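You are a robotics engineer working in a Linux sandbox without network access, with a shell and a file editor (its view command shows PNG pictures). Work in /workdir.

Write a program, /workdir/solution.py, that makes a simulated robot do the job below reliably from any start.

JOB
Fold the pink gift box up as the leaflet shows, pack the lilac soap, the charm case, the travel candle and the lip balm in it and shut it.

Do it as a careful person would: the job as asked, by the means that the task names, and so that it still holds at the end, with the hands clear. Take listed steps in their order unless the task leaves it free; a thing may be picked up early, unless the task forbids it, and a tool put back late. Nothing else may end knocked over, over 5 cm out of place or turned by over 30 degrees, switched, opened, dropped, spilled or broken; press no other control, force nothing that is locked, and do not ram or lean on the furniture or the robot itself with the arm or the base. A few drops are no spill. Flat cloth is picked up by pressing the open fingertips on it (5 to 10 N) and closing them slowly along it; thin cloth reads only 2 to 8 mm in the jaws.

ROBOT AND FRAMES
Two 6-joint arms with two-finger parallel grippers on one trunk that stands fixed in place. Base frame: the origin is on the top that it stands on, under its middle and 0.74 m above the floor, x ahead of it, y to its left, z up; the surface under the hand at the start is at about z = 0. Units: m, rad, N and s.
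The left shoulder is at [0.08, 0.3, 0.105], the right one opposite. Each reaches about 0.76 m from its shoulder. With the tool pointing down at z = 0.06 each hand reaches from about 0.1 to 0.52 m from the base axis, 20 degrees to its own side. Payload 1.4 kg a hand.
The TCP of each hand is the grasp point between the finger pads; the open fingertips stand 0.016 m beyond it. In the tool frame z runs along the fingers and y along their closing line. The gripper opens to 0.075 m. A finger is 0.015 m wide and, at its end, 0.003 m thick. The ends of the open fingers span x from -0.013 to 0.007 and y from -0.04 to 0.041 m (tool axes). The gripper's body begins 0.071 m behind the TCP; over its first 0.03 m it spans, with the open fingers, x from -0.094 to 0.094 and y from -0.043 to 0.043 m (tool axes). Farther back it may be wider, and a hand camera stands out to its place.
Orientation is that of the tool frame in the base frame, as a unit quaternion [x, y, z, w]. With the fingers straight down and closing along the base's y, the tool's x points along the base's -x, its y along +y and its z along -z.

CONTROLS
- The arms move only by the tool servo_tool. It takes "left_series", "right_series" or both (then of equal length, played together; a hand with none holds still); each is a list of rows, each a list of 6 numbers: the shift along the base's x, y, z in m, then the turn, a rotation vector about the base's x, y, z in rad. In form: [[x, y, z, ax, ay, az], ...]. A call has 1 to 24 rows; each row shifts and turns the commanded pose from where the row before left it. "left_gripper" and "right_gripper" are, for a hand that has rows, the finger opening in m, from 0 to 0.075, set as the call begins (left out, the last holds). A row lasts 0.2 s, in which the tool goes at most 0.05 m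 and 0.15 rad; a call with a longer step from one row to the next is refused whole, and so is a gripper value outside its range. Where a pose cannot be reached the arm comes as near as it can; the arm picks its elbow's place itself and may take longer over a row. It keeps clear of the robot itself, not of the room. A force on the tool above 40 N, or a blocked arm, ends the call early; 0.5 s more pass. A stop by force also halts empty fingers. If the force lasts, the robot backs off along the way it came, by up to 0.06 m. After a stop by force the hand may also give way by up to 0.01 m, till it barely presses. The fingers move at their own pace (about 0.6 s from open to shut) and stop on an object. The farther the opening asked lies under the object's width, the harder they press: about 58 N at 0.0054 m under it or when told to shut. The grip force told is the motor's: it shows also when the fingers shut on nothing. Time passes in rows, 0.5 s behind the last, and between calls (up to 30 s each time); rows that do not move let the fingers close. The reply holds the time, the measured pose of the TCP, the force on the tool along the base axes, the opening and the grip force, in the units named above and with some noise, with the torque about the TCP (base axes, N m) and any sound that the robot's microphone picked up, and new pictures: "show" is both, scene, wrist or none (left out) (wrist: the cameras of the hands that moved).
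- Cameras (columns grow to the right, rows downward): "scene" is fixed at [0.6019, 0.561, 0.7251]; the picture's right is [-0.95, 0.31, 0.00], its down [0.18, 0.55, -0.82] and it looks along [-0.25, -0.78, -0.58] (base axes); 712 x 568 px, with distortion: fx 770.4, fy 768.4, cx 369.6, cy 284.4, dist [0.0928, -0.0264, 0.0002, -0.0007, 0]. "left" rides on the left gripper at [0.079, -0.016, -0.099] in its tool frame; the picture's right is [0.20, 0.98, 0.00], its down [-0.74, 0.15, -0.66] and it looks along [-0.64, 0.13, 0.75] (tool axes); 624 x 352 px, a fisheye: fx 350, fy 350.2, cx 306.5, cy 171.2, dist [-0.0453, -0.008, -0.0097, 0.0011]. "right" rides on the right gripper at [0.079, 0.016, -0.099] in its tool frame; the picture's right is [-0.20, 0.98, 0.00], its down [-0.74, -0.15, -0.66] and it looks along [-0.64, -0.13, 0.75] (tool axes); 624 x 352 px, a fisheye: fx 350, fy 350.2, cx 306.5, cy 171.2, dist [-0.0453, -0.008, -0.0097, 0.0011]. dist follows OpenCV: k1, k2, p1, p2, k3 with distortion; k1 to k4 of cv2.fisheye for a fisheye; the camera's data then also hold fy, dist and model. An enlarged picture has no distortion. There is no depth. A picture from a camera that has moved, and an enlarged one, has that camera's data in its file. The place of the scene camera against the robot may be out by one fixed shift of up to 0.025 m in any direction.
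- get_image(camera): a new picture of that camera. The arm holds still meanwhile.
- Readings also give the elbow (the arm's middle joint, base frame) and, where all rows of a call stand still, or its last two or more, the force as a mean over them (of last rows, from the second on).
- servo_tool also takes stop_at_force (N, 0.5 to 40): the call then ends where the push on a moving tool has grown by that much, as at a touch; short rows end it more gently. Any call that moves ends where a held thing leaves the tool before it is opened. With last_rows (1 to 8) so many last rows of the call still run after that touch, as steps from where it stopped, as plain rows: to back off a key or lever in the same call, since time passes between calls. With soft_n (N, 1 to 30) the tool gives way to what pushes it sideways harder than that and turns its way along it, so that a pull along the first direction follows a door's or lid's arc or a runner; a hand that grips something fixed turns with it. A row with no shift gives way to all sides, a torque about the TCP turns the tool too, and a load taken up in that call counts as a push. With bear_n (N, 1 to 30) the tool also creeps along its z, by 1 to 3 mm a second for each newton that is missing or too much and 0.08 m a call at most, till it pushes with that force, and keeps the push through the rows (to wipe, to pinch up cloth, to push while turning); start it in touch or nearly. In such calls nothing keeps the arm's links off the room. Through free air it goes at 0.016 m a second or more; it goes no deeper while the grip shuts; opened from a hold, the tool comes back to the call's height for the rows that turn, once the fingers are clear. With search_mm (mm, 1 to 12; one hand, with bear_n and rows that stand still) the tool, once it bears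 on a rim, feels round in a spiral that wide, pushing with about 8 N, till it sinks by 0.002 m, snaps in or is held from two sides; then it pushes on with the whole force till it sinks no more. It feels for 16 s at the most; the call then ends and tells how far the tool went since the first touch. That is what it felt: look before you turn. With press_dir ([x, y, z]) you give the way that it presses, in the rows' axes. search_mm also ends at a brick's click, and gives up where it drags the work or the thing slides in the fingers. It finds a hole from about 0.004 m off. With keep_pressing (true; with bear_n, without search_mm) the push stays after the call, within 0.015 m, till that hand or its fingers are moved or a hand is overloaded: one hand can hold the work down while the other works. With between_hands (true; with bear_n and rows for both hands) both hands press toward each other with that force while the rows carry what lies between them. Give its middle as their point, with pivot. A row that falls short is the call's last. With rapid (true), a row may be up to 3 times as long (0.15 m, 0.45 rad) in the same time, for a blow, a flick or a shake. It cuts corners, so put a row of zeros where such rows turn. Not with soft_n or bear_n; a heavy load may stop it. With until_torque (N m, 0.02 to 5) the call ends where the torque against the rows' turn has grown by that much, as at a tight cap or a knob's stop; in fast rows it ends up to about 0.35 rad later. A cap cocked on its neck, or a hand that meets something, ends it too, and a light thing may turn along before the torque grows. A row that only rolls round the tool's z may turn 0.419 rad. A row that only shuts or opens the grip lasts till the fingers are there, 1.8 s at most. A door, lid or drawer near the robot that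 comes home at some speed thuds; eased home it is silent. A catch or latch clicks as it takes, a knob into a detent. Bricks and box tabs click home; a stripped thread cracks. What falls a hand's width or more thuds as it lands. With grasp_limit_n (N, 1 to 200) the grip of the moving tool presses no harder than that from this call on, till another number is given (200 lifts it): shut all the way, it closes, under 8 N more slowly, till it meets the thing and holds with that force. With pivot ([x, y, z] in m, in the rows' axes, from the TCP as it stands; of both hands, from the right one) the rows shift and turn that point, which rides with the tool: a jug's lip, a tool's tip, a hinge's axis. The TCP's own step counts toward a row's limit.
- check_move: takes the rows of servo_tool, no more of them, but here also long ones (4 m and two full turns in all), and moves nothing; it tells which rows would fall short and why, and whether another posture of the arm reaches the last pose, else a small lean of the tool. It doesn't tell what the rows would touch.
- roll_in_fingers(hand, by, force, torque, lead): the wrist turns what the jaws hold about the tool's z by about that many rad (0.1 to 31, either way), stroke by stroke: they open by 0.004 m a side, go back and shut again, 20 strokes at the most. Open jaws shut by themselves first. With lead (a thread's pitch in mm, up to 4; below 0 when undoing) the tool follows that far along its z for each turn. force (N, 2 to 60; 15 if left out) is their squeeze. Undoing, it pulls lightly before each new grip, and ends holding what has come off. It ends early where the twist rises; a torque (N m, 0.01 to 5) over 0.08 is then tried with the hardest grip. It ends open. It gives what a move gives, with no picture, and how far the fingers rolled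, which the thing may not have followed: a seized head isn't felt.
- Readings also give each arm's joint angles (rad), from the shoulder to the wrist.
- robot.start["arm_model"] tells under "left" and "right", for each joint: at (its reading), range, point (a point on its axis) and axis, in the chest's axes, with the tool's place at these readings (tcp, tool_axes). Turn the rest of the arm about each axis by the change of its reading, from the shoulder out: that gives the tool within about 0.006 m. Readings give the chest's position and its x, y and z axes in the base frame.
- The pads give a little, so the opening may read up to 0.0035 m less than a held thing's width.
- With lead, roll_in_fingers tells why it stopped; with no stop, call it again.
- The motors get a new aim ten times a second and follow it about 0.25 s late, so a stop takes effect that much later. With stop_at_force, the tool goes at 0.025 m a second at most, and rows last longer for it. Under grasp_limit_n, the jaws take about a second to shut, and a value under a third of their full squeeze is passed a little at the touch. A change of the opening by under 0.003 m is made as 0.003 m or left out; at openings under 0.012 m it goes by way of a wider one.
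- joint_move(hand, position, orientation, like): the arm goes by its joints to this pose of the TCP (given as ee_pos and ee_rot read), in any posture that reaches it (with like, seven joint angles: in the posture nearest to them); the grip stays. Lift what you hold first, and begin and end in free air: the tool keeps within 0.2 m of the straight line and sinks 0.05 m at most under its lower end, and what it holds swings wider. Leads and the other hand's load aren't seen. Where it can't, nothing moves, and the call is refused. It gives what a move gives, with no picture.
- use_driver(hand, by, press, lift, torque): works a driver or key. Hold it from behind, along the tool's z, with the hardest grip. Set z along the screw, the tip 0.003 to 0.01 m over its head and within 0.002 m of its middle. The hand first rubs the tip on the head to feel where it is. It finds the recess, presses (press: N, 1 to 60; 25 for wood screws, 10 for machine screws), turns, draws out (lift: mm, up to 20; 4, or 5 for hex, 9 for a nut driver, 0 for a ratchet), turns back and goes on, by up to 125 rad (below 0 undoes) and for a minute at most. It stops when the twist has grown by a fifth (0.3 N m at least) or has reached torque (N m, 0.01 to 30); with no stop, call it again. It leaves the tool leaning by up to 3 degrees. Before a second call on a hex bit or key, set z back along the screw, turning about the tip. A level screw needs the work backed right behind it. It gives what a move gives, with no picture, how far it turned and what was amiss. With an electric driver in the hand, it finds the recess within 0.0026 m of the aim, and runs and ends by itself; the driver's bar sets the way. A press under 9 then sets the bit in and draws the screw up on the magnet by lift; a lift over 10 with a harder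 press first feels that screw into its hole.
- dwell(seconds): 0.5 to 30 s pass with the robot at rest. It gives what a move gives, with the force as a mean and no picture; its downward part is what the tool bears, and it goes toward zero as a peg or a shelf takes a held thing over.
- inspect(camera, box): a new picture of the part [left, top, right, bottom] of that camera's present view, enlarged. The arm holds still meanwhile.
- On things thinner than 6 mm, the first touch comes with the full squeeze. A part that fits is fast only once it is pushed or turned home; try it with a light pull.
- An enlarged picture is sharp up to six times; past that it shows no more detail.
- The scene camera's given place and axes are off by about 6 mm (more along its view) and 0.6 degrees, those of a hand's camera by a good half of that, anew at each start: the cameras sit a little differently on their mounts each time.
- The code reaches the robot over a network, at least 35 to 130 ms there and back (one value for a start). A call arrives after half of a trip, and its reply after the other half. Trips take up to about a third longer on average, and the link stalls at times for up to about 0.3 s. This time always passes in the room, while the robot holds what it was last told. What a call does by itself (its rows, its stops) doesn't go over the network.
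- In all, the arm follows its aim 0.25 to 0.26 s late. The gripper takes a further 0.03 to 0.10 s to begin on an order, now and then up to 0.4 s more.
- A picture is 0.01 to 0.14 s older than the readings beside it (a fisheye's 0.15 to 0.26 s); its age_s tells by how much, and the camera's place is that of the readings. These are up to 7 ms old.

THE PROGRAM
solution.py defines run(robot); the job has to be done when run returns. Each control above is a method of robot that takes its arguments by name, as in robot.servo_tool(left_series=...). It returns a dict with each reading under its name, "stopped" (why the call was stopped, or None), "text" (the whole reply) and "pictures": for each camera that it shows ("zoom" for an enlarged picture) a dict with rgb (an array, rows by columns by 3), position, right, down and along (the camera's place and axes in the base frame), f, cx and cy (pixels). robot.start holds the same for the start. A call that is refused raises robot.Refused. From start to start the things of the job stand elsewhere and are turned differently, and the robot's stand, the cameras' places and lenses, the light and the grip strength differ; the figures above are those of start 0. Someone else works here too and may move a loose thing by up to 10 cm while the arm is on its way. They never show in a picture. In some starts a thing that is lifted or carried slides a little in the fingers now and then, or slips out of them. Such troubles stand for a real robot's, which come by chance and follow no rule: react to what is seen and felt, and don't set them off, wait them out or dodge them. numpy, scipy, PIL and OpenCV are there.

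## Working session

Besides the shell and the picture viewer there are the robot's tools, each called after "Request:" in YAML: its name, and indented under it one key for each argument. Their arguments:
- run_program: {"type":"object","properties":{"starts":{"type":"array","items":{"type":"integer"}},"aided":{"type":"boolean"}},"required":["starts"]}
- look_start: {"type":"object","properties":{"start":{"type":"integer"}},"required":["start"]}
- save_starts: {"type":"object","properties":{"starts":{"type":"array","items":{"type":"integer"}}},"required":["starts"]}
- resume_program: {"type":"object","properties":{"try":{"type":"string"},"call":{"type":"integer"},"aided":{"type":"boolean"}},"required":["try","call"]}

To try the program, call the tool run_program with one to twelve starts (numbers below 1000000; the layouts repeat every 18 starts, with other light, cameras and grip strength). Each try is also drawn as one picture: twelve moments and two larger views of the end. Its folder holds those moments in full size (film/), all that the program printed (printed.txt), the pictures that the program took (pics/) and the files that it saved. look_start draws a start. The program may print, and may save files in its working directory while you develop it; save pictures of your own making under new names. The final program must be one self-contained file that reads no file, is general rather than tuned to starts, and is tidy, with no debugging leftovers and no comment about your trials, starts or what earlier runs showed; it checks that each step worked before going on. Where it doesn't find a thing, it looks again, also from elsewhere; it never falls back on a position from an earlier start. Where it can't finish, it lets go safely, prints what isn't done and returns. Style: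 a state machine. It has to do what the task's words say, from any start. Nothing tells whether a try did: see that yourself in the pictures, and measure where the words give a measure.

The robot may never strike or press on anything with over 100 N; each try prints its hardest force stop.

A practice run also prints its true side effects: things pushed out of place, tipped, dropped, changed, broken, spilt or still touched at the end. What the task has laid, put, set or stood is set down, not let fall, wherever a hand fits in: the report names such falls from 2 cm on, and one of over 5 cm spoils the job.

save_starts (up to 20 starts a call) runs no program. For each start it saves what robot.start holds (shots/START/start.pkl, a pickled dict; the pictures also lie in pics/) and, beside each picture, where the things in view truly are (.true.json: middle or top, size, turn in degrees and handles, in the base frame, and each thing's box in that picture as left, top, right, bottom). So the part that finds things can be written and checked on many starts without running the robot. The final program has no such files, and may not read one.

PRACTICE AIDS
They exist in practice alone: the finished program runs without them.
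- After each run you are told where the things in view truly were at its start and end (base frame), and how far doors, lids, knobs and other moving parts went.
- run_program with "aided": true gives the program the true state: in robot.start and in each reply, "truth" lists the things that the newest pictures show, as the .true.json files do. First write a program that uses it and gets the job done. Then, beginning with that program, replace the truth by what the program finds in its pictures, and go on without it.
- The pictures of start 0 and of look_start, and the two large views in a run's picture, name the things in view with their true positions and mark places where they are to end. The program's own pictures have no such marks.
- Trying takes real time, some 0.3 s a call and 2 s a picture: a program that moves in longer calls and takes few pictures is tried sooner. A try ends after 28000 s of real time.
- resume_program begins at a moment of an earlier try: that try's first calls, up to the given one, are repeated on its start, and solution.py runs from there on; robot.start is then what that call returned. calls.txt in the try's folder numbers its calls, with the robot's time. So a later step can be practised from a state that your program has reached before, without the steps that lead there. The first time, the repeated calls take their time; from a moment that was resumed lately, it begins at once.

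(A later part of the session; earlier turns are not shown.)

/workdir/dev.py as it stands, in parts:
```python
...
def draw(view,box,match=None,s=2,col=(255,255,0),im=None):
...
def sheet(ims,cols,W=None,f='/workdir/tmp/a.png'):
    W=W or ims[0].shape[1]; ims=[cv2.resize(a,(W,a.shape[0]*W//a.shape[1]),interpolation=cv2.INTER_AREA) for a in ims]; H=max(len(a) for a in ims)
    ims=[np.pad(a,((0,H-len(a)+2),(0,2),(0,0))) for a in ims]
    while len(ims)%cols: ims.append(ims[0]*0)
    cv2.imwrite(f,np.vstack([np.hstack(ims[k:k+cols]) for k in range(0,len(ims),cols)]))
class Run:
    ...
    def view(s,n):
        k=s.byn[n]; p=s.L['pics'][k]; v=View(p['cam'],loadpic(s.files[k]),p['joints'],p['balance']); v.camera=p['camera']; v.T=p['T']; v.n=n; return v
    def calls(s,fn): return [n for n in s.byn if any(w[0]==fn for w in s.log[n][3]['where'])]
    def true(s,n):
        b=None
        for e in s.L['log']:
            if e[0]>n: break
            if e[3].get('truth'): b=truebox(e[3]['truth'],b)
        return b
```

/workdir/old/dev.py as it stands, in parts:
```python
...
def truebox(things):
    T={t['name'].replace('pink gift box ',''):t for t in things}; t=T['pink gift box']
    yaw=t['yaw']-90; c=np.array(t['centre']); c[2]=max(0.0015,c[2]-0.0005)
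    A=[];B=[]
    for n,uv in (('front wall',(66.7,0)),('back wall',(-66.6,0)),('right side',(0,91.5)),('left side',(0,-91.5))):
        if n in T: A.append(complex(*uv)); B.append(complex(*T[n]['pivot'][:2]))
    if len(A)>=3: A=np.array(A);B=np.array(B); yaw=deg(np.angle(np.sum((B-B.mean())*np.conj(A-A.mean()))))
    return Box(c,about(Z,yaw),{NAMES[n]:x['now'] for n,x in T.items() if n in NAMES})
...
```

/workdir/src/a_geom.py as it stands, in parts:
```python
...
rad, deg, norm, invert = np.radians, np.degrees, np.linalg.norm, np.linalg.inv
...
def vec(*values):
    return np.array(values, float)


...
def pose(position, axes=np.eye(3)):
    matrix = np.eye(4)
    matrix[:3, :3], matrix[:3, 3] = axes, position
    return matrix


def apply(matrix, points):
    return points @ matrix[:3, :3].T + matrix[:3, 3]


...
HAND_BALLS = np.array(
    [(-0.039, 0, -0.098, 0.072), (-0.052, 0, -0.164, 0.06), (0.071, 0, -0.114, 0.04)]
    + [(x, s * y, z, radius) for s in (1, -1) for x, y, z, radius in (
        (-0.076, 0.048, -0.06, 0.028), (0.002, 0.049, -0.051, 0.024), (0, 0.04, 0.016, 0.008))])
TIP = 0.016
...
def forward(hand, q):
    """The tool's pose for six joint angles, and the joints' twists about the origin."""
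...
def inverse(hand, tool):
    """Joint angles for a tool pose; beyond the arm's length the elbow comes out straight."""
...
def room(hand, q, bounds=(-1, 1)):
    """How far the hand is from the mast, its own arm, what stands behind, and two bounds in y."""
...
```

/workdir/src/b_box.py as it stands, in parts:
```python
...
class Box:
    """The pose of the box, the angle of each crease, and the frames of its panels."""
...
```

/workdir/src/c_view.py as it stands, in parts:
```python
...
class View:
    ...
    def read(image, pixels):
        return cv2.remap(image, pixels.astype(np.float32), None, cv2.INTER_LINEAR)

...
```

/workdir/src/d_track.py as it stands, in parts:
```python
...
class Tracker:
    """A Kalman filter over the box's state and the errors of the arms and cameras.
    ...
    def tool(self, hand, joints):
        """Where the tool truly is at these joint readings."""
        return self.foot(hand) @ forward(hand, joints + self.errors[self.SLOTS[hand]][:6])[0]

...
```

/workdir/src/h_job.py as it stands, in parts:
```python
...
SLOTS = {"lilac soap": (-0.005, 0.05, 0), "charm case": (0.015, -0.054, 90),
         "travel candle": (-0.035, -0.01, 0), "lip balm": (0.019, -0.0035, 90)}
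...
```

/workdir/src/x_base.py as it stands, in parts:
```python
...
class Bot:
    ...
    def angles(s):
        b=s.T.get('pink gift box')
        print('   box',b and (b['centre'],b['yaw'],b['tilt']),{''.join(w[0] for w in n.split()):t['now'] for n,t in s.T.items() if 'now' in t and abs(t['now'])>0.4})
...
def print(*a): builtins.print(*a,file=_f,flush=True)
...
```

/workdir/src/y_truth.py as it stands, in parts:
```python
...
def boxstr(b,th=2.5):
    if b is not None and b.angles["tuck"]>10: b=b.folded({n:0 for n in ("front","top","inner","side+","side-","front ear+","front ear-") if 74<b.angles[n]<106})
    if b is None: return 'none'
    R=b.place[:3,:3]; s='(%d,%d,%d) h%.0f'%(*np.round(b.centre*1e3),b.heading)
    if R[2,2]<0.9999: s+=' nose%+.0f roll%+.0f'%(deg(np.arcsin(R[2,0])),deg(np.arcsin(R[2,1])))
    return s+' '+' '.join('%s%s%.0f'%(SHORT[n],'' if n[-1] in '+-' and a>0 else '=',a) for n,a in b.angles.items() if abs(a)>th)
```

```bash
cd /workdir
cat > tmp/k5.py <<'E'
exec(open('/workdir/dev.py').read())
for r in sys.argv[1:]:
    R=Run(r); b=None; out=[]; last=None
    for n,name,k,x in R.L['log']:
        if x.get('truth'): b=truebox(x['truth'],b)
        w=[f for f,_ in x['where']]
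        if 'lock_front' in w and 'press' in w:
            S=pickle.loads([s for m,s in R.L['snaps'] if m>n][0]); t=Tracker(); t.errors=S['errors']; m=[m for m,s in R.L['snaps'] if m>n][0]; off=R.true(m).place@invert(Box(*S['box']).place)
            T=invert(b.place)@off@t.tool('right',inverse('right',pose(x['right_ee_pos'],Rotation.from_quat(x['right_ee_rot']).as_matrix())))
            tip=apply(T,TIP*Z)*1e3
            out.append('%.0f/%.0f/%.0f(u%.0f z%.0f F%.0f)%s'%(b.angles['front'],b.angles['top'],b.angles['inner'],tip[0],tip[2],x['right_wrist_force'][2],'*'*(x.get('heard') or '').count('click'))); last=b.angles['top']
        elif last is not None and abs(b.angles['top']-last)>1.5:
            last=b.angles['top']; out.append('%s.%s:%.0f'%(w[4] if len(w)>4 else '',w[5] if len(w)>5 else '',last))
    print(r,' '.join(out))
E
python3 tmp/k5.py 069_start{0,6,7,10,12,14,15,16,17}
```

```text
069_start0 90/66/114(u66 z49 F6) 90/66/114(u66 z47 F12) 90/68/112(u66 z46 F20) 90/80/100(u66 z44 F25)** 90/84/95(u65 z41 F28) 90/86/93(u66 z47 F3) fold_tuck.release:84 raise_lid.release:82 raise_lid.release:80 raise_lid.take:78 raise_lid.release:76
069_start6 90/70/110(u69 z47 F4) 90/73/107(u68 z45 F12) 90/81/99(u68 z43 F19)** 90/81/99(u68 z43 F25) lock_front.grip:83 90/86/93(u67 z40 F26) 90/87/92(u69 z46 F1) raise_lid.guide:86 raise_lid.release:83 raise_lid.release:82 raise_lid.release:80 raise_lid.take:85 raise_lid.release:83
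069_start7 90/67/113(u66 z46 F5) 90/68/112(u66 z44 F14) 90/71/109(u66 z42 F18) 90/81/100(u65 z41 F25)** 90/86/93(u64 z38 F27) 90/88/91(u66 z44 F2) fold_tuck.release:86 raise_lid.release:85 raise_lid.take:83 raise_lid.take:81 raise_lid.release:80 raise_lid.release:78 raise_lid.release:76 raise_lid.take:86 raise_lid.take:88
069_start10 90/74/106(u67 z47 F5) 90/80/100(u67 z45 F12)** 90/80/100(u67 z44 F19) 90/82/98(u67 z43 F23) lock_front.play:90 90/92/87(u66 z41 F27) 90/92/87(u67 z46 F2) fold_tuck.release:90 raise_lid.release:88
069_start12 90/68/112(u68 z46 F7) 90/69/111(u68 z44 F12) 90/77/103(u67 z41 F18) 90/80/100(u67 z40 F23)** 90/84/95(u66 z38 F26) 89/85/94(u68 z45 F4) fold_tuck.release:83
069_start14 90/72/108(u69 z48 F5) 90/75/106(u69 z47 F12) 90/80/100(u68 z46 F21)** 90/81/100(u68 z45 F26) lock_front.play:86 90/90/89(u66 z41 F29) 89/90/89(u70 z47 F3) fold_tuck.release:88 raise_lid.release:87 raise_lid.release:84 raise_lid.release:83 raise_lid.guide:91 raise_lid.release:88 raise_lid.release:86 raise_lid.release:84
069_start15 90/68/112(u70 z48 F5) 90/68/112(u70 z46 F12) 90/69/111(u70 z45 F19) 90/75/105(u70 z43 F24) lock_front.play:82 89/83/96(u69 z41 F28) 89/83/96(u70 z47 F3) fold_tuck.release:82 raise_lid.release:80
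069_start16 90/68/112(u66 z48 F6) 90/68/112(u65 z46 F13) 90/77/103(u65 z44 F19) 90/81/100(u65 z43 F25)** lock_front.grip:83 90/89/90(u65 z40 F28) 90/90/89(u65 z46 F3) fold_tuck.release:87 raise_lid.release:86 raise_lid.release:84 tuck_in.play:82 tuck_in.play:81
069_start17 90/67/113(u68 z47 F6) 90/67/113(u68 z45 F15) 90/70/110(u68 z43 F18) 90/80/100(u67 z41 F24)** 90/83/96(u66 z39 F27) 89/84/95(u68 z46 F3) fold_tuck.release:82 raise_lid.release:81 raise_lid.release:78 raise_lid.take:81 raise_lid.release:80
```

```bash
cd /workdir && cat tmp/cl.py; ./out 069 5 | head -30; python3 tmp/cl.py 069_start5 22 40 soap; cat > tmp/k6.py <<'E'
exec(open('/workdir/dev.py').read())
R=Run('069_start5'); ns=R.calls('hover')+R.calls('carry'); print(sorted(set(ns)))
sheet([draw(R.view(n),None,s=1) for n in sorted(set(ns))[:4]],2)
E
python3 tmp/k6.py
```

```text
import sys,pickle,glob,numpy as np
r=sys.argv[1]; a,b=int(sys.argv[2]),int(sys.argv[3])
L=pickle.load(open(f'runs/{r}/log.pkl','rb'))['log']
for n,name,k,x in L:
    if a<=n<=b:
        w='/'.join(f for f,_ in x['where'][-4:] if f not in('play','step','work','run'))
        if name!='servo_tool': print(n,name,w); continue
        hs=[h for h in('left','right') if h+'_series' in k]
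        s=''
        for h in hs: s+=' %s rows%d g=%s p%s w%.1f gf%.0f F%s'%(h[0],len(k[h+'_series']),k.get(h+'_gripper') and round(k[h+'_gripper'],3),np.round(np.array(x[h+'_ee_pos'])*1e3).astype(int).tolist(),x[h+'_grip_width']*1e3,x[h+'_grasp_force'],np.round(x[h+'_wrist_force']).astype(int).tolist())
        g=''
        if len(sys.argv)>4:
            for t in x.get('truth',[]):
                if any(q in t['name'] for q in sys.argv[4:]) and 'box' not in t['name']: g+=' | %s %s y%s'%(t['name'][-5:],np.round(np.array(t['centre'])*1e3).astype(int).tolist(),t.get('yaw_deg',t.get('turn')))
        print(n,'%.1f'%x['clock'],w,s,g,(x['stopped'] or '')[:70])
#### 069_start5
== survey 1 t1 (322,240,2) h26 
  . look 4 s q0.91 -8 +7 -0.4
  . look 5 l q0.64 +2 -8 -0.1
  . look 7 l q0.75 -9 -9 -0.2
  . look 9 l q0.88 -13 -8 -0.4
  . look 11 l q0.88 -15 -7 -0.3
  . look 13 r q0.80 -15 -5 -0.3
  . look 15 r q0.00 -15 -5 -0.3
  . look 17 r q0.00 -15 -5 -0.3
  . gifts lilac [-19, -4] charm [-18, -6] trave [-14, -4] lip b [-14, -3]
== clear_table 18 t28 (322,240,2) h26 
  . pick l 12 level 8
  . put lilac [-18, -9] [0.19 0.56] [-60.  16.]
== clear_table 39 t62 (300,575,2) h51 
== recover 47 t77 (300,575,2) h51 
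!! TROUBLE the fingers do not get down beside the charm case ['clear_table', 'park', 'carry', 'carry', 'pick', 'pick']
   47  (300,575,2) h51  | w 75.0 66.1 F [-2, 0, -1] [0, -1, 0]
  . look 54 lr q0.00 +101 -204 -54.8
  . look 55 lr q0.00 +410 -988 -18.0
== recover 55 t86 (300,575,2) h51 
!! TROUBLE the box is not to be seen ['recover', 'recover', 'look', 'glance']
   55  (300,575,2) h51  | w 75.0 75.0 F [1, 2, 0] [1, 0, 0]
  . look 60 lr q0.00 +410 -988 -18.0
  . look 61 lr q0.00 +328 -849 +135.0
== recover 61 t94 (300,575,2) h51 
!! TROUBLE the box is not to be seen ['recover', 'recover', 'look', 'glance']
   61  (300,575,2) h51  | w 75.0 75.0 F [2, 0, 1] [2, 0, 0]
  . look 66 lr q0.00 +328 -849 +135.0
  . look 67 lr q0.00 +372 -867 +39.5
22 get_image carry/hover/picture/picture
23 40.6 pick/pick/move  l rows2 g=0.072 p[221, -13, 72] w72.0 gf0 F[0, 0, 1]  |  soap [224, 12, 13] yNone 
24 41.7 pick/pick/lower  l rows2 g=None p[220, -13, 59] w72.0 gf0 F[0, 0, 1]  |  soap [224, 12, 13] yNone 
25 42.9 pick/pick/lower  l rows3 g=None p[218, -13, 28] w72.0 gf0 F[0, 0, 0]  |  soap [224, 12, 13] yNone 
26 43.9 pick/pick/lower  l rows2 g=None p[217, -12, 25] w72.0 gf0 F[0, -1, 13]  |  soap [224, 12, 13] yNone 
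27 44.7 pick/pick/lower  l rows1 g=None p[218, -12, 26] w72.0 gf0 F[1, 0, 1]  |  soap [224, 12, 13] yNone 
28 45.5 pick/pick/move  l rows1 g=None p[222, -7, 26] w72.0 gf0 F[0, -2, -1]  |  soap [224, 12, 13] yNone 
29 46.4 pick/pick/settle  l rows1 g=None p[226, -7, 32] w72.0 gf0 F[-1, 1, -1]  |  soap [224, 12, 13] yNone 
30 47.9 pick/pick/grip  l rows1 g=0.0 p[226, -8, 32] w47.3 gf59 F[0, -1, 0]  |  soap [223, 13, 13] yNone 
31 53.5 carry/carry/ferry  l rows24 g=None p[304, 484, 69] w47.3 gf59 F[-1, 0, -1]  |  soap [322, 473, 40] yNone 
32 55.8 carry/carry/ferry  l rows8 g=None p[182, 571, 49] w47.3 gf59 F[0, 0, 5]  |  soap [208, 565, 16] yNone 
33 56.6 carry/carry/lower  l rows1 g=None p[182, 571, 48] w47.3 gf59 F[2, 0, 6]  |  soap [208, 565, 16] yNone 
34 57.6 carry/carry/lower  l rows2 g=None p[181, 572, 47] w47.3 gf59 F[2, -2, 16]  |  soap [208, 566, 16] yNone 
35 58.4 carry/carry/lower  l rows1 g=None p[182, 572, 49] w47.3 gf59 F[0, -1, 2]  |  soap [208, 566, 16] yNone 
36 59.2 carry/unload/grip  l rows1 g=0.058 p[182, 572, 49] w58.2 gf0 F[0, 0, 0]  |  soap [208, 566, 16] yNone 
37 60.4 carry/unload/rise  l rows3 g=None p[182, 569, 98] w58.2 gf0 F[0, -1, -1]  |  soap [208, 566, 16] yNone 
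38 61.9 carry/carry/move  l rows4 g=0.075 p[160, 554, 82] w75.0 gf0 F[1, 0, -1]  |  soap [208, 566, 16] yNone 
39 get_image carry/carry/picture/picture
40 67.0 hover/make_way/pose_arms  l rows10 g=0.075 p[362, 284, 139] w75.0 gf0 F[0, 1, -1]  |  soap [208, 566, 16] yNone 
[22, 39, 42]
```

View /workdir/tmp/a.png

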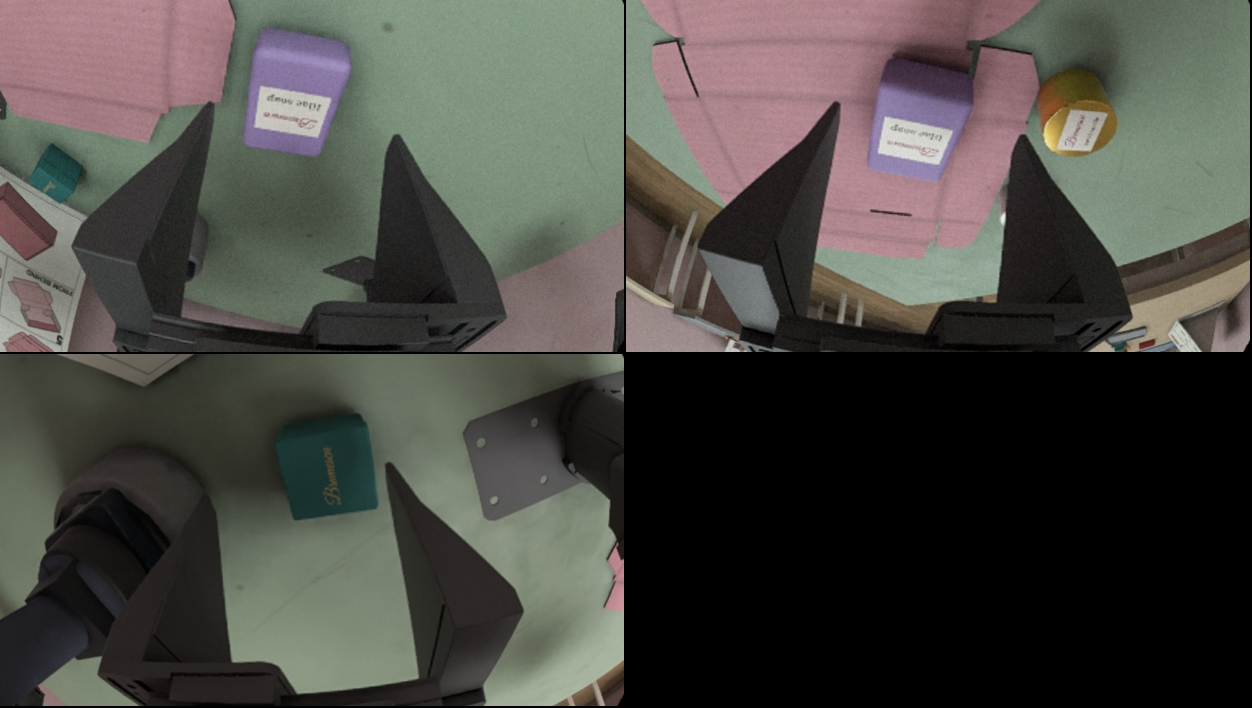

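```bash
cd /workdir && cat > tmp/k7.py <<'E'
exec(open('/workdir/dev.py').read())
R=Run('069_start5')
for n in range(25,35):
    x=R.log[n][3]; T={t['name']:t for t in x.get('truth',[])}
    print(n,boxstr(R.true(n)),{k:v for k,v in T.get('pink gift box',{}).items() if k in('centre','yaw')},{k:v for k,v in T.get('lilac soap',{}).items() if k in('centre','yaw','size')})
p=np.array(R.log[30][3]['left_ee_pos'])
for n in (31,32):
    rows=np.array(R.log[n][2]['left_series']); P=p+np.cumsum(rows[:,:3],0); p=P[-1]; print((P[::2]*1e3).round().astype(int).tolist())
print(sorted(glob.glob(R.d+'/film/*')))
E
python3 tmp/k7.py
```

```text
25 (322,240,2) h26  {'centre': [0.322, 0.24, 0.002], 'yaw': 116.0} {'centre': [0.224, 0.012, 0.013], 'size': [0.048, 0.072, 0.026], 'yaw': 120.0}
26 (322,240,2) h26  {'centre': [0.322, 0.24, 0.002], 'yaw': 116.0} {'centre': [0.224, 0.012, 0.013], 'size': [0.048, 0.072, 0.026], 'yaw': 120.0}
27 (322,240,2) h26  {'centre': [0.322, 0.24, 0.002], 'yaw': 116.0} {'centre': [0.224, 0.012, 0.013], 'size': [0.048, 0.072, 0.026], 'yaw': 120.0}
28 (323,242,2) h26  {'centre': [0.323, 0.242, 0.002], 'yaw': 115.0} {'centre': [0.224, 0.012, 0.013], 'size': [0.048, 0.072, 0.026], 'yaw': 120.0}
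29 (323,242,2) h26  {'centre': [0.323, 0.242, 0.002], 'yaw': 115.0} {'centre': [0.224, 0.012, 0.013], 'size': [0.048, 0.072, 0.026], 'yaw': 120.0}
30 (323,242,2) h26  {'centre': [0.323, 0.242, 0.002], 'yaw': 115.0} {'centre': [0.223, 0.013, 0.013], 'size': [0.048, 0.072, 0.026], 'yaw': 120.0}
31 (300,575,2) h51  {'centre': [0.3, 0.575, 0.002], 'yaw': 141.0} {'centre': [0.322, 0.473, 0.04], 'size': [0.048, 0.072, 0.026], 'yaw': -93.0}
32 (300,575,2) h51  {'centre': [0.3, 0.575, 0.002], 'yaw': 141.0} {'centre': [0.208, 0.565, 0.016], 'size': [0.048, 0.072, 0.026], 'yaw': -48.0}
33 (300,575,2) h51  {'centre': [0.3, 0.575, 0.002], 'yaw': 141.0} {'centre': [0.208, 0.565, 0.016], 'size': [0.048, 0.072, 0.026], 'yaw': -48.0}
34 (300,575,2) h51  {'centre': [0.3, 0.575, 0.002], 'yaw': 141.0} {'centre': [0.208, 0.566, 0.016], 'size': [0.048, 0.072, 0.026], 'yaw': -47.0}
[[224, -7, 43], [267, 26, 42], [304, 64, 42], [334, 107, 41], [357, 153, 40], [372, 201, 40], [380, 249, 39], [380, 298, 39], [373, 345, 41], [360, 390, 41], [340, 432, 66], [316, 470, 67]]
[[286, 504, 67], [253, 532, 68], [216, 556, 64], [177, 574, 39]]
['/workdir/runs/069_start5/film/00_0s.png', '/workdir/runs/069_start5/film/01_7s.png', '/workdir/runs/069_start5/film/02_20s.png', '/workdir/runs/069_start5/film/03_37s.png', '/workdir/runs/069_start5/film/04_54s.png', '/workdir/runs/069_start5/film/05_67s.png', '/workdir/runs/069_start5/film/06_72s.png', '/workdir/runs/069_start5/film/07_82s.png', '/workdir/runs/069_start5/film/08_93s.png', '/workdir/runs/069_start5/film/09_100s.png', '/workdir/runs/069_start5/film/10_111s.png', '/workdir/runs/069_start5/film/11_118s.png']
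```

View /workdir/runs/069_start5/film.png

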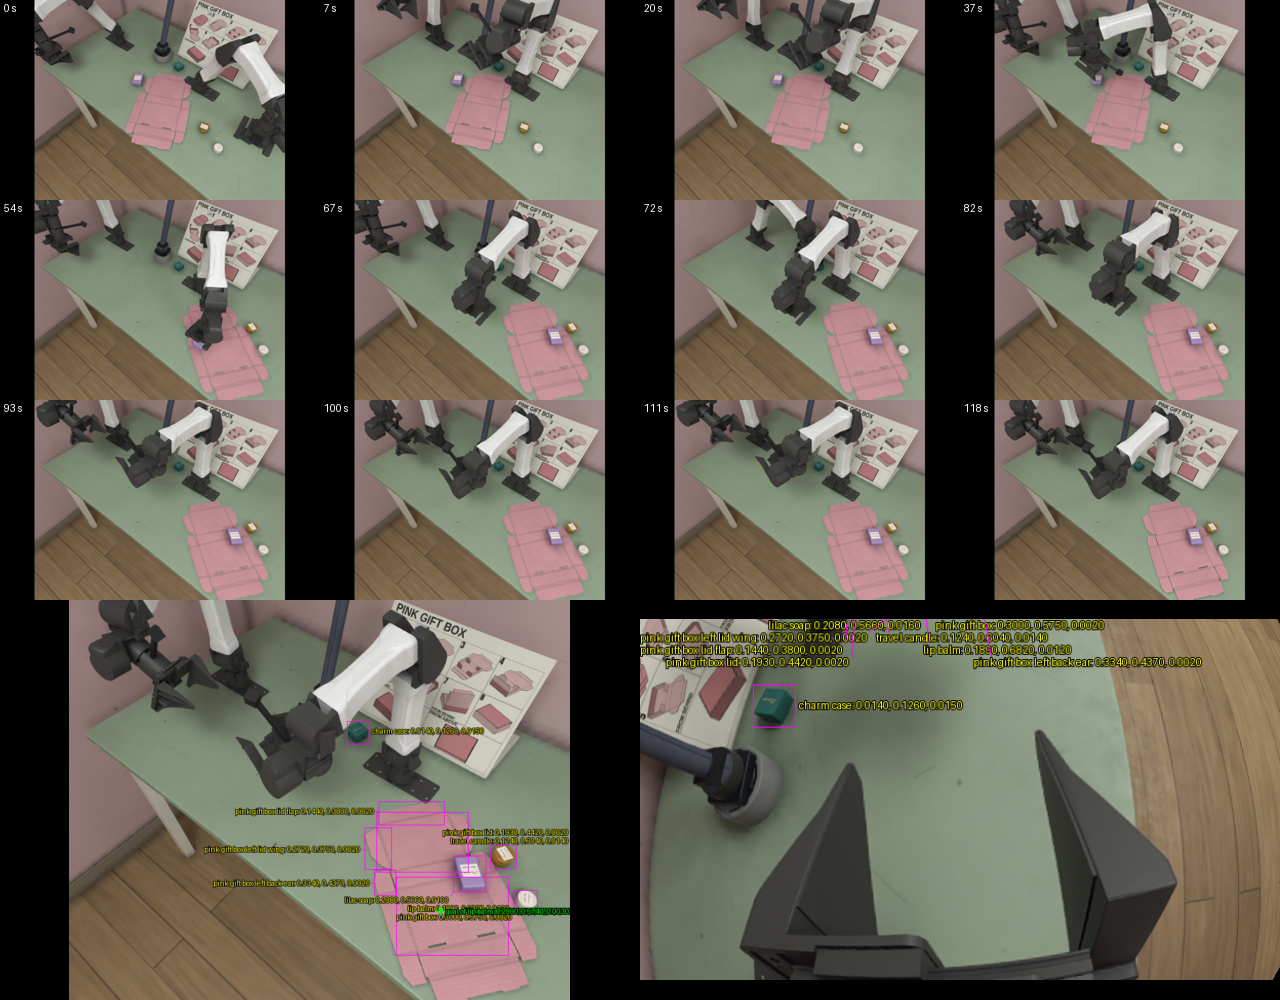

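```bash
cd /workdir && for s in 0 6 7 10 12 14 15 16 17; do echo "## $s"; awk '/== raise_lid/{exit} {print}' runs/069_start$s/out.txt | grep -E 'put|TROUBLE|>>' | grep -v -E 'click|left the tool' | sed -e 's/  \. put//' -e 's/  */ /g' | cut -c1-130 | tr '\n' ';'; echo; done
```

```text
## 0
 trave [6, 0] [ 0.3 -0.55] [ 90. -237.]; lip b [8, -1] [ 0.23 -0.66] [ -27. -355.];!! TROUBLE the lilac soap is not held square ['pack', 'carry', 'carry', 'pick', 'pick', 'check_load']; lilac [9, -3] [0.22 0.07] [1. 3.]; charm [8, 0] [0.32 0.1 ] [-5. -0.]; trave [8, 1] [0.28 0.04] [-7. 5.]; lip b [14, 1] [0.27 0.1 ] [-6. 2.];
## 6
 trave [4, -16] [ 0.22 -0.61] [-126. -253.]; lip b [5, -12] [ 0.13 -0.61] [-271. -216.]; lilac [8, -4] [0.22 0.07] [1. 0.]; charm [8, -2] [0.32 0.1 ] [-5. -0.]; trave [8, -1] [0.28 0.05] [-1. -1.]; lip b [13, -2] [0.28 0.1 ] [-3. 2.];
## 7
 trave [-2, 6] [ 0.22 -0.55] [ 84. -199.]; lip b [2, 6] [ 0.2 -0.64] [ 44. -303.]; lilac [9, -5] [0.22 0.07] [1. 2.]; charm [5, 0] [0.32 0.09] [-12. 1.]; charm [8, -5] [0.32 0.1 ] [ 3. -0.]; trave [8, -1] [0.28 0.04] [-7. 2.]; lip b [9, -1] [0.27 0.09] [-14. 5.];
## 10
 charm [1, 7] [ 0.23 -0.55] [ 110. -308.]; trave [2, 4] [ 0.31 -0.48] [ 212. -258.]; lip b [4, 7] [ 0.15 -0.62] [ 49. -450.]; lilac [3, 0] [0.22 0.07] [ 0. -1.]; charm [1, 4] [0.33 0.1 ] [-6. -4.]; trave [3, 3] [0.28 0.04] [-8. 1.]; lip b [6, 3] [0.28 0.1 ] [-9. 1.];
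## 12
!! TROUBLE the lilac soap is not where it was seen ['clear_table', 'park', 'carry', 'carry', 'hover']; lilac [-5, -28] [0.23 0.54] [123. 217.]; charm [-9, -11] [0.23 0.65] [145. 399.]; lilac [-8, 5] [0.22 0.08] [-3. -0.]; charm [-9, -5] [0.31 0.1 ] [3. 2.]; trave [-8, -2] [0.27 0.06] [7. 5.]; lip b [-8, -4] [0.26 0.1 ] [5. 3.];
## 14
 trave [21, 6] [ 0.23 -0.53] [ -79. -201.]; lip b [23, 6] [ 0.33 -0.55] [ -43. -258.]; lilac [8, 2] [0.22 0.07] [-1. 3.]; >> 398 each, approached as far as the arm can: row 1 (row 1: the arm would meet the robot's body; short by 0.005 m and 0.0 rad);!! TROUBLE an arm fell short of its path ['pack', 'carry', 'carry', 'pick', 'pick', 'lower', 'play']; >> 411 ach, approached as far as the arm can: row 1 (row 1: the arm would meet the robot's body; short by 0.01 m and 0.017 rad);!! TROUBLE an arm fell short of its path ['pack', 'carry', 'carry', 'pick', 'pick', 'lower', 'play']; charm [23, 5] [ 0.15 -0.6 ] [-687. 229.]; charm [7, 8] [0.33 0.1 ] [-3. -1.]; trave [7, 8] [0.28 0.05] [-4. 4.]; lip b [12, 6] [0.27 0.1 ] [-4. 4.];
## 15
 lilac [-13, 3] [ 0.23 -0.52] [ 34. -652.]; charm [-7, 0] [0.23 0.55] [ 34. 531.];!! TROUBLE the travel candle is not where it was seen ['clear_table', 'park', 'carry', 'carry', 'hover']; trave [-4, 3] [0.33 0.53] [183. 457.]; lip b [-7, 5] [0.15 0.63] [-44. 556.]; lilac [-4, 1] [0.22 0.08] [2. 2.]; charm [-5, -1] [0.32 0.1 ] [-0. 1.]; trave [-6, -2] [0.28 0.05] [1. 2.]; lip b [-3, 0] [0.27 0.1 ] [2. 5.];
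## 16
 lilac [-3, -10] [0.23 0.55] [ -13. -533.]; charm [0, -9] [0.15 0.63] [ 52. -498.]; trave [2, -6] [0.33 0.5 ] [ -79. -420.]; lip b [2, 0] [0.3 0.63] [ -94. -548.]; lilac [4, 5] [0.21 0.07] [-3. 2.]; charm [4, -2] [0.32 0.1 ] [ 2. -2.];!! TROUBLE the travel candle is not where it was seen ['pack', 'carry', 'carry', 'hover']; trave [4, -1] [0.28 0.05] [2. 3.]; lip b [6, -1] [0.27 0.1 ] [3. 2.];
## 17
 lilac [-18, -6] [ 0.23 -0.63] [ 200. -421.]; trave [-15, -8] [ 0.12 -0.55] [ 99. -336.]; lip b [-12, -9] [ 0.32 -0.55] [ 220. -254.]; lilac [-2, -5] [0.21 0.07] [0. 3.]; charm [-4, -5] [0.32 0.09] [-8. -1.]; trave [-4, -4] [0.28 0.04] [-7. 1.]; lip b [-1, -3] [0.26 0.09] [-10. 8.];
```

```bash
cd /workdir && cat > tmp/k8.py <<'E'
exec(open('/workdir/dev.py').read())
for st in (0,6,7,10,12,14,15,16,17):
    R=Run('069_start%d'%st); out=[]; b=None; T={}
    for n,name,k,x in R.L['log']:
        if x.get('truth'): b=truebox(x['truth'],b); T.update({t['name']:t for t in x['truth']})
        w=[f for f,_ in x['where']]
        if 'pack' in w and 'unload' in w and 'grip' in w and 'park' not in w:
            h='left' if 'left_series' in k else 'right'; x0=R.log[n-1][3]
            m,S=[(m,pickle.loads(s)) for m,s in R.L['snaps'] if m<n][-1]; t=Tracker(); t.errors=S['errors']; B=Box(*S['box'])
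            tool=t.tool(h,inverse(h,pose(x0[h+'_ee_pos'],Rotation.from_quat(x0[h+'_ee_rot']).as_matrix())))
            tip=apply(invert(B.place)@tool,TIP*Z)
            g=min(SLOTS,key=lambda g:norm(tip[:2]-SLOTS[g][:2])); c=[t for t in x0['truth'] if t['name']==g]
            f=lambda p:(np.round((p[:2]-SLOTS[g][:2])*1e3)).astype(int).tolist()
            out.append('%s %s tip%s true%s'%(h[0],g[:5],f(tip),c and f(apply(invert(b.place),vec(*c[0]['centre'])))))
    print(st,'; '.join(out))
E
python3 tmp/k8.py; grep -n -B3 -A3 'not held square' runs/069_start0/out.txt | cut -c1-150
```

```text
0 r lilac tip[-4, 3] true[1, 2]; r charm tip[-4, 0] true[-5, 1]; r trave tip[-4, 4] true[-7, 5]; r lip b tip[-4, -1] true[-5, 2]
6 r lilac tip[-1, 1] true[1, 1]; r charm tip[-3, 2] true[-5, 0]; r trave tip[-1, -1] true[-1, -1]; r lip b tip[-2, -2] true[-3, 2]
7 r lilac tip[-5, 4] true[2, 1]; r charm tip[-8, 3] true[-7, 0]; l charm tip[1, 1] true[3, 0]; r trave tip[-4, 2] true[-7, 2]; r lip b tip[-10, 4] true[-10, 5]
10 r lilac tip[0, 0] true[0, -1]; r charm tip[-2, 0] true[-5, -4]; r trave tip[-1, 2] true[-8, 1]; r lip b tip[-5, 1] true[-9, 1]
12 l lilac tip[0, 2] true[-3, 0]; l charm tip[4, 3] true[3, 2]; l trave tip[4, 7] true[7, 5]; l lip b tip[4, 3] true[5, 3]
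14 r lilac tip[-5, 0] true[-2, 1]; r charm tip[-3, 3] true[-3, -1]; r trave tip[0, 4] true[-4, 5]; r lip b tip[-3, 3] true[-4, 4]
15 r lilac tip[-4, 3] true[2, 2]; l charm tip[1, 3] true[0, 1]; l trave tip[2, 4] true[1, 2]; l lip b tip[3, 4] true[2, 5]
16 l lilac tip[5, 3] true[-3, 1]; l charm tip[1, 3] true[2, -2]; l trave tip[4, 4] true[2, 3]; l lip b tip[4, 1] true[3, 2]
17 r lilac tip[-3, 5] true[-1, 0]; r charm tip[-5, 3] true[-7, -2]; r trave tip[-1, 2] true[-7, 1]; r lip b tip[-4, 4] true[-8, 8]
76-== pack 354 t595 (261,83,2) h95 ba=18 tu=43 be+85 w+86 be-86 w-85
77-  . gifts lilac [9, 9] charm [13, 2] trave [6, 0] lip b [8, -1]
78-== recover 366 t613 (261,83,2) h95 ba=18 tu=43 be+85 w+86 be-86 w-85
79:!! TROUBLE the lilac soap is not held square ['pack', 'carry', 'carry', 'pick', 'pick', 'check_load']
80-   366  (261,83,2) h95 ba=18 tu=43 be+85 w+86 be-86 w-85 | w 75.0 0.0 F [-1, 0, -1] [1, -1, 0]
81-  . look 373 lr q0.70 +7 -2 +0.0
82-== pack 373 t620 (261,82,2) h95 ba=18 tu=43 be+85 w+86 be-86 w-85
```

```bash
cd /workdir && python3 tmp/cl.py 069_start0 357 366 soap | cut -c1-150; python3 tmp/cl.py 069_start14 393 399 charm | cut -c1-150; python3 tmp/cl.py 069_start14 407 411 charm | cut -c1-150; cat > tmp/k9.py <<'E'
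exec(open('/workdir/dev.py').read())
R=Run('069_start14')
for n in (397,398,410,411):
    x=R.log[n][3]; q=inverse('right',pose(x['right_ee_pos'],Rotation.from_quat(x['right_ee_rot']).as_matrix())); T=forward('right',q)[0]
    print(n,q.round(2),'room %.3f'%room('right',q),T[:3,0].round(2),T[:3,2].round(2))
    print((apply(T,HAND_BALLS[:,:3])*1e3).round().astype(int).tolist())
E
python3 tmp/k9.py
```

```text
357 get_image carry/hover/picture/picture
358 605.5 pick/pick/move  r rows2 g=0.072 p[390, -544, 64] w72.1 gf0 F[0, 0, 1]  |  soap [421, -483, 13] yNone 
359 606.4 pick/pick/lower  r rows2 g=None p[395, -547, 51] w72.1 gf0 F[2, -2, 1]  |  soap [422, -479, 13] yNone 
360 607.4 pick/pick/lower  r rows2 g=None p[396, -542, 27] w72.1 gf0 F[-2, 0, 0]  |  soap [422, -479, 13] yNone 
361 608.5 pick/pick/lower  r rows2 g=None p[393, -542, 16] w71.8 gf0 F[-2, 2, 10]  |  soap [422, -479, 13] yNone 
362 609.3 pick/pick/lower  r rows1 g=None p[392, -542, 17] w72.1 gf0 F[-1, 2, -1]  |  soap [422, -479, 13] yNone 
363 610.0 pick/pick/move  r rows1 g=None p[390, -541, 18] w72.1 gf0 F[-1, 1, 0]  |  soap [422, -479, 13] yNone 
364 610.8 pick/pick/settle  r rows1 g=None p[390, -541, 19] w72.1 gf0 F[0, 1, -1]  |  soap [422, -479, 13] yNone 
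365 611.5 pick/pick/settle  r rows1 g=None p[391, -546, 23] w72.1 gf0 F[1, -1, 1]  |  soap [422, -479, 13] yNone 
366 612.7 pick/pick/grip  r rows1 g=0.0 p[392, -546, 23] w0.0 gf44 F[1, -1, 0]  |  soap [422, -479, 13] yNone 
393 709.5 carry/hover/travel  r rows18 g=0.075 p[33, -443, 80] w74.6 gf0 F[1, -1, 1]  |  case [29, -485, 15] yNone 
394 get_image carry/hover/picture/picture
395 710.8 pick/pick/move  r rows2 g=0.066 p[42, -464, 65] w65.7 gf0 F[0, 2, -1]  |  case [29, -485, 15] yNone 
396 711.8 pick/pick/lower  r rows2 g=None p[44, -470, 51] w65.7 gf0 F[-1, 0, 1]  |  case [29, -485, 15] yNone 
397 712.8 pick/pick/lower  r rows2 g=None p[44, -469, 24] w65.7 gf0 F[0, 0, 1]  |  case [29, -485, 15] yNone 
398 713.7 pick/pick/lower  r rows2 g=None p[45, -468, 21] w65.7 gf0 F[0, 1, 1]  |  case [29, -485, 15] yNone 
399 get_image recover/zoom/picture/picture
407 get_image carry/hover/picture/picture
408 731.1 pick/pick/move  r rows2 g=0.066 p[50, -459, 68] w65.7 gf0 F[1, 0, 0]  |  case [29, -485, 15] yNone 
409 732.1 pick/pick/lower  r rows2 g=None p[51, -459, 51] w65.7 gf0 F[0, 0, 0]  |  case [29, -485, 15] yNone 
410 733.2 pick/pick/lower  r rows2 g=None p[51, -462, 28] w65.7 gf0 F[1, 1, 1]  |  case [29, -485, 15] yNone 
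411 734.1 pick/pick/lower  r rows2 g=None p[51, -462, 28] w65.7 gf0 F[0, 0, 1]  |  case [29, -485, 15] yNone 
397 [-1.59 -0.27  2.46  0.85  0.03 -0.43] room 0.010 [-0.4   0.91 -0.11] [ 0.03 -0.11 -0.99]
[[56, -494, 126], [59, -499, 193], [12, -392, 130], [116, -513, 92], [86, -442, 74], [81, -455, 8], [28, -551, 93], [-4, -481, 75], [8, -487, 9]]
398 [-1.59 -0.27  2.47  0.84  0.03 -0.42] room 0.008 [-0.4   0.91 -0.11] [ 0.03 -0.1  -0.99]
[[57, -494, 122], [60, -499, 189], [13, -392, 127], [117, -512, 88], [87, -441, 71], [82, -454, 4], [29, -550, 89], [-3, -481, 72], [9, -486, 5]]
410 [-1.38 -0.34  2.49  1.01 -0.49  1.38] room 0.004 [ 0.81  0.36 -0.46] [-0.46 -0.07 -0.88]
[[64, -469, 133], [84, -469, 197], [161, -428, 97], [33, -530, 111], [93, -503, 67], [57, -500, 10], [0, -441, 121], [59, -412, 78], [29, -426, 19]]
411 [-1.38 -0.34  2.49  1.01 -0.49  1.38] room 0.003 [ 0.81  0.36 -0.46] [-0.46 -0.07 -0.88]
[[64, -469, 133], [84, -469, 197], [161, -428, 97], [33, -530, 111], [93, -503, 67], [57, -500, 10], [0, -441, 121], [59, -412, 78], [29, -426, 18]]
```

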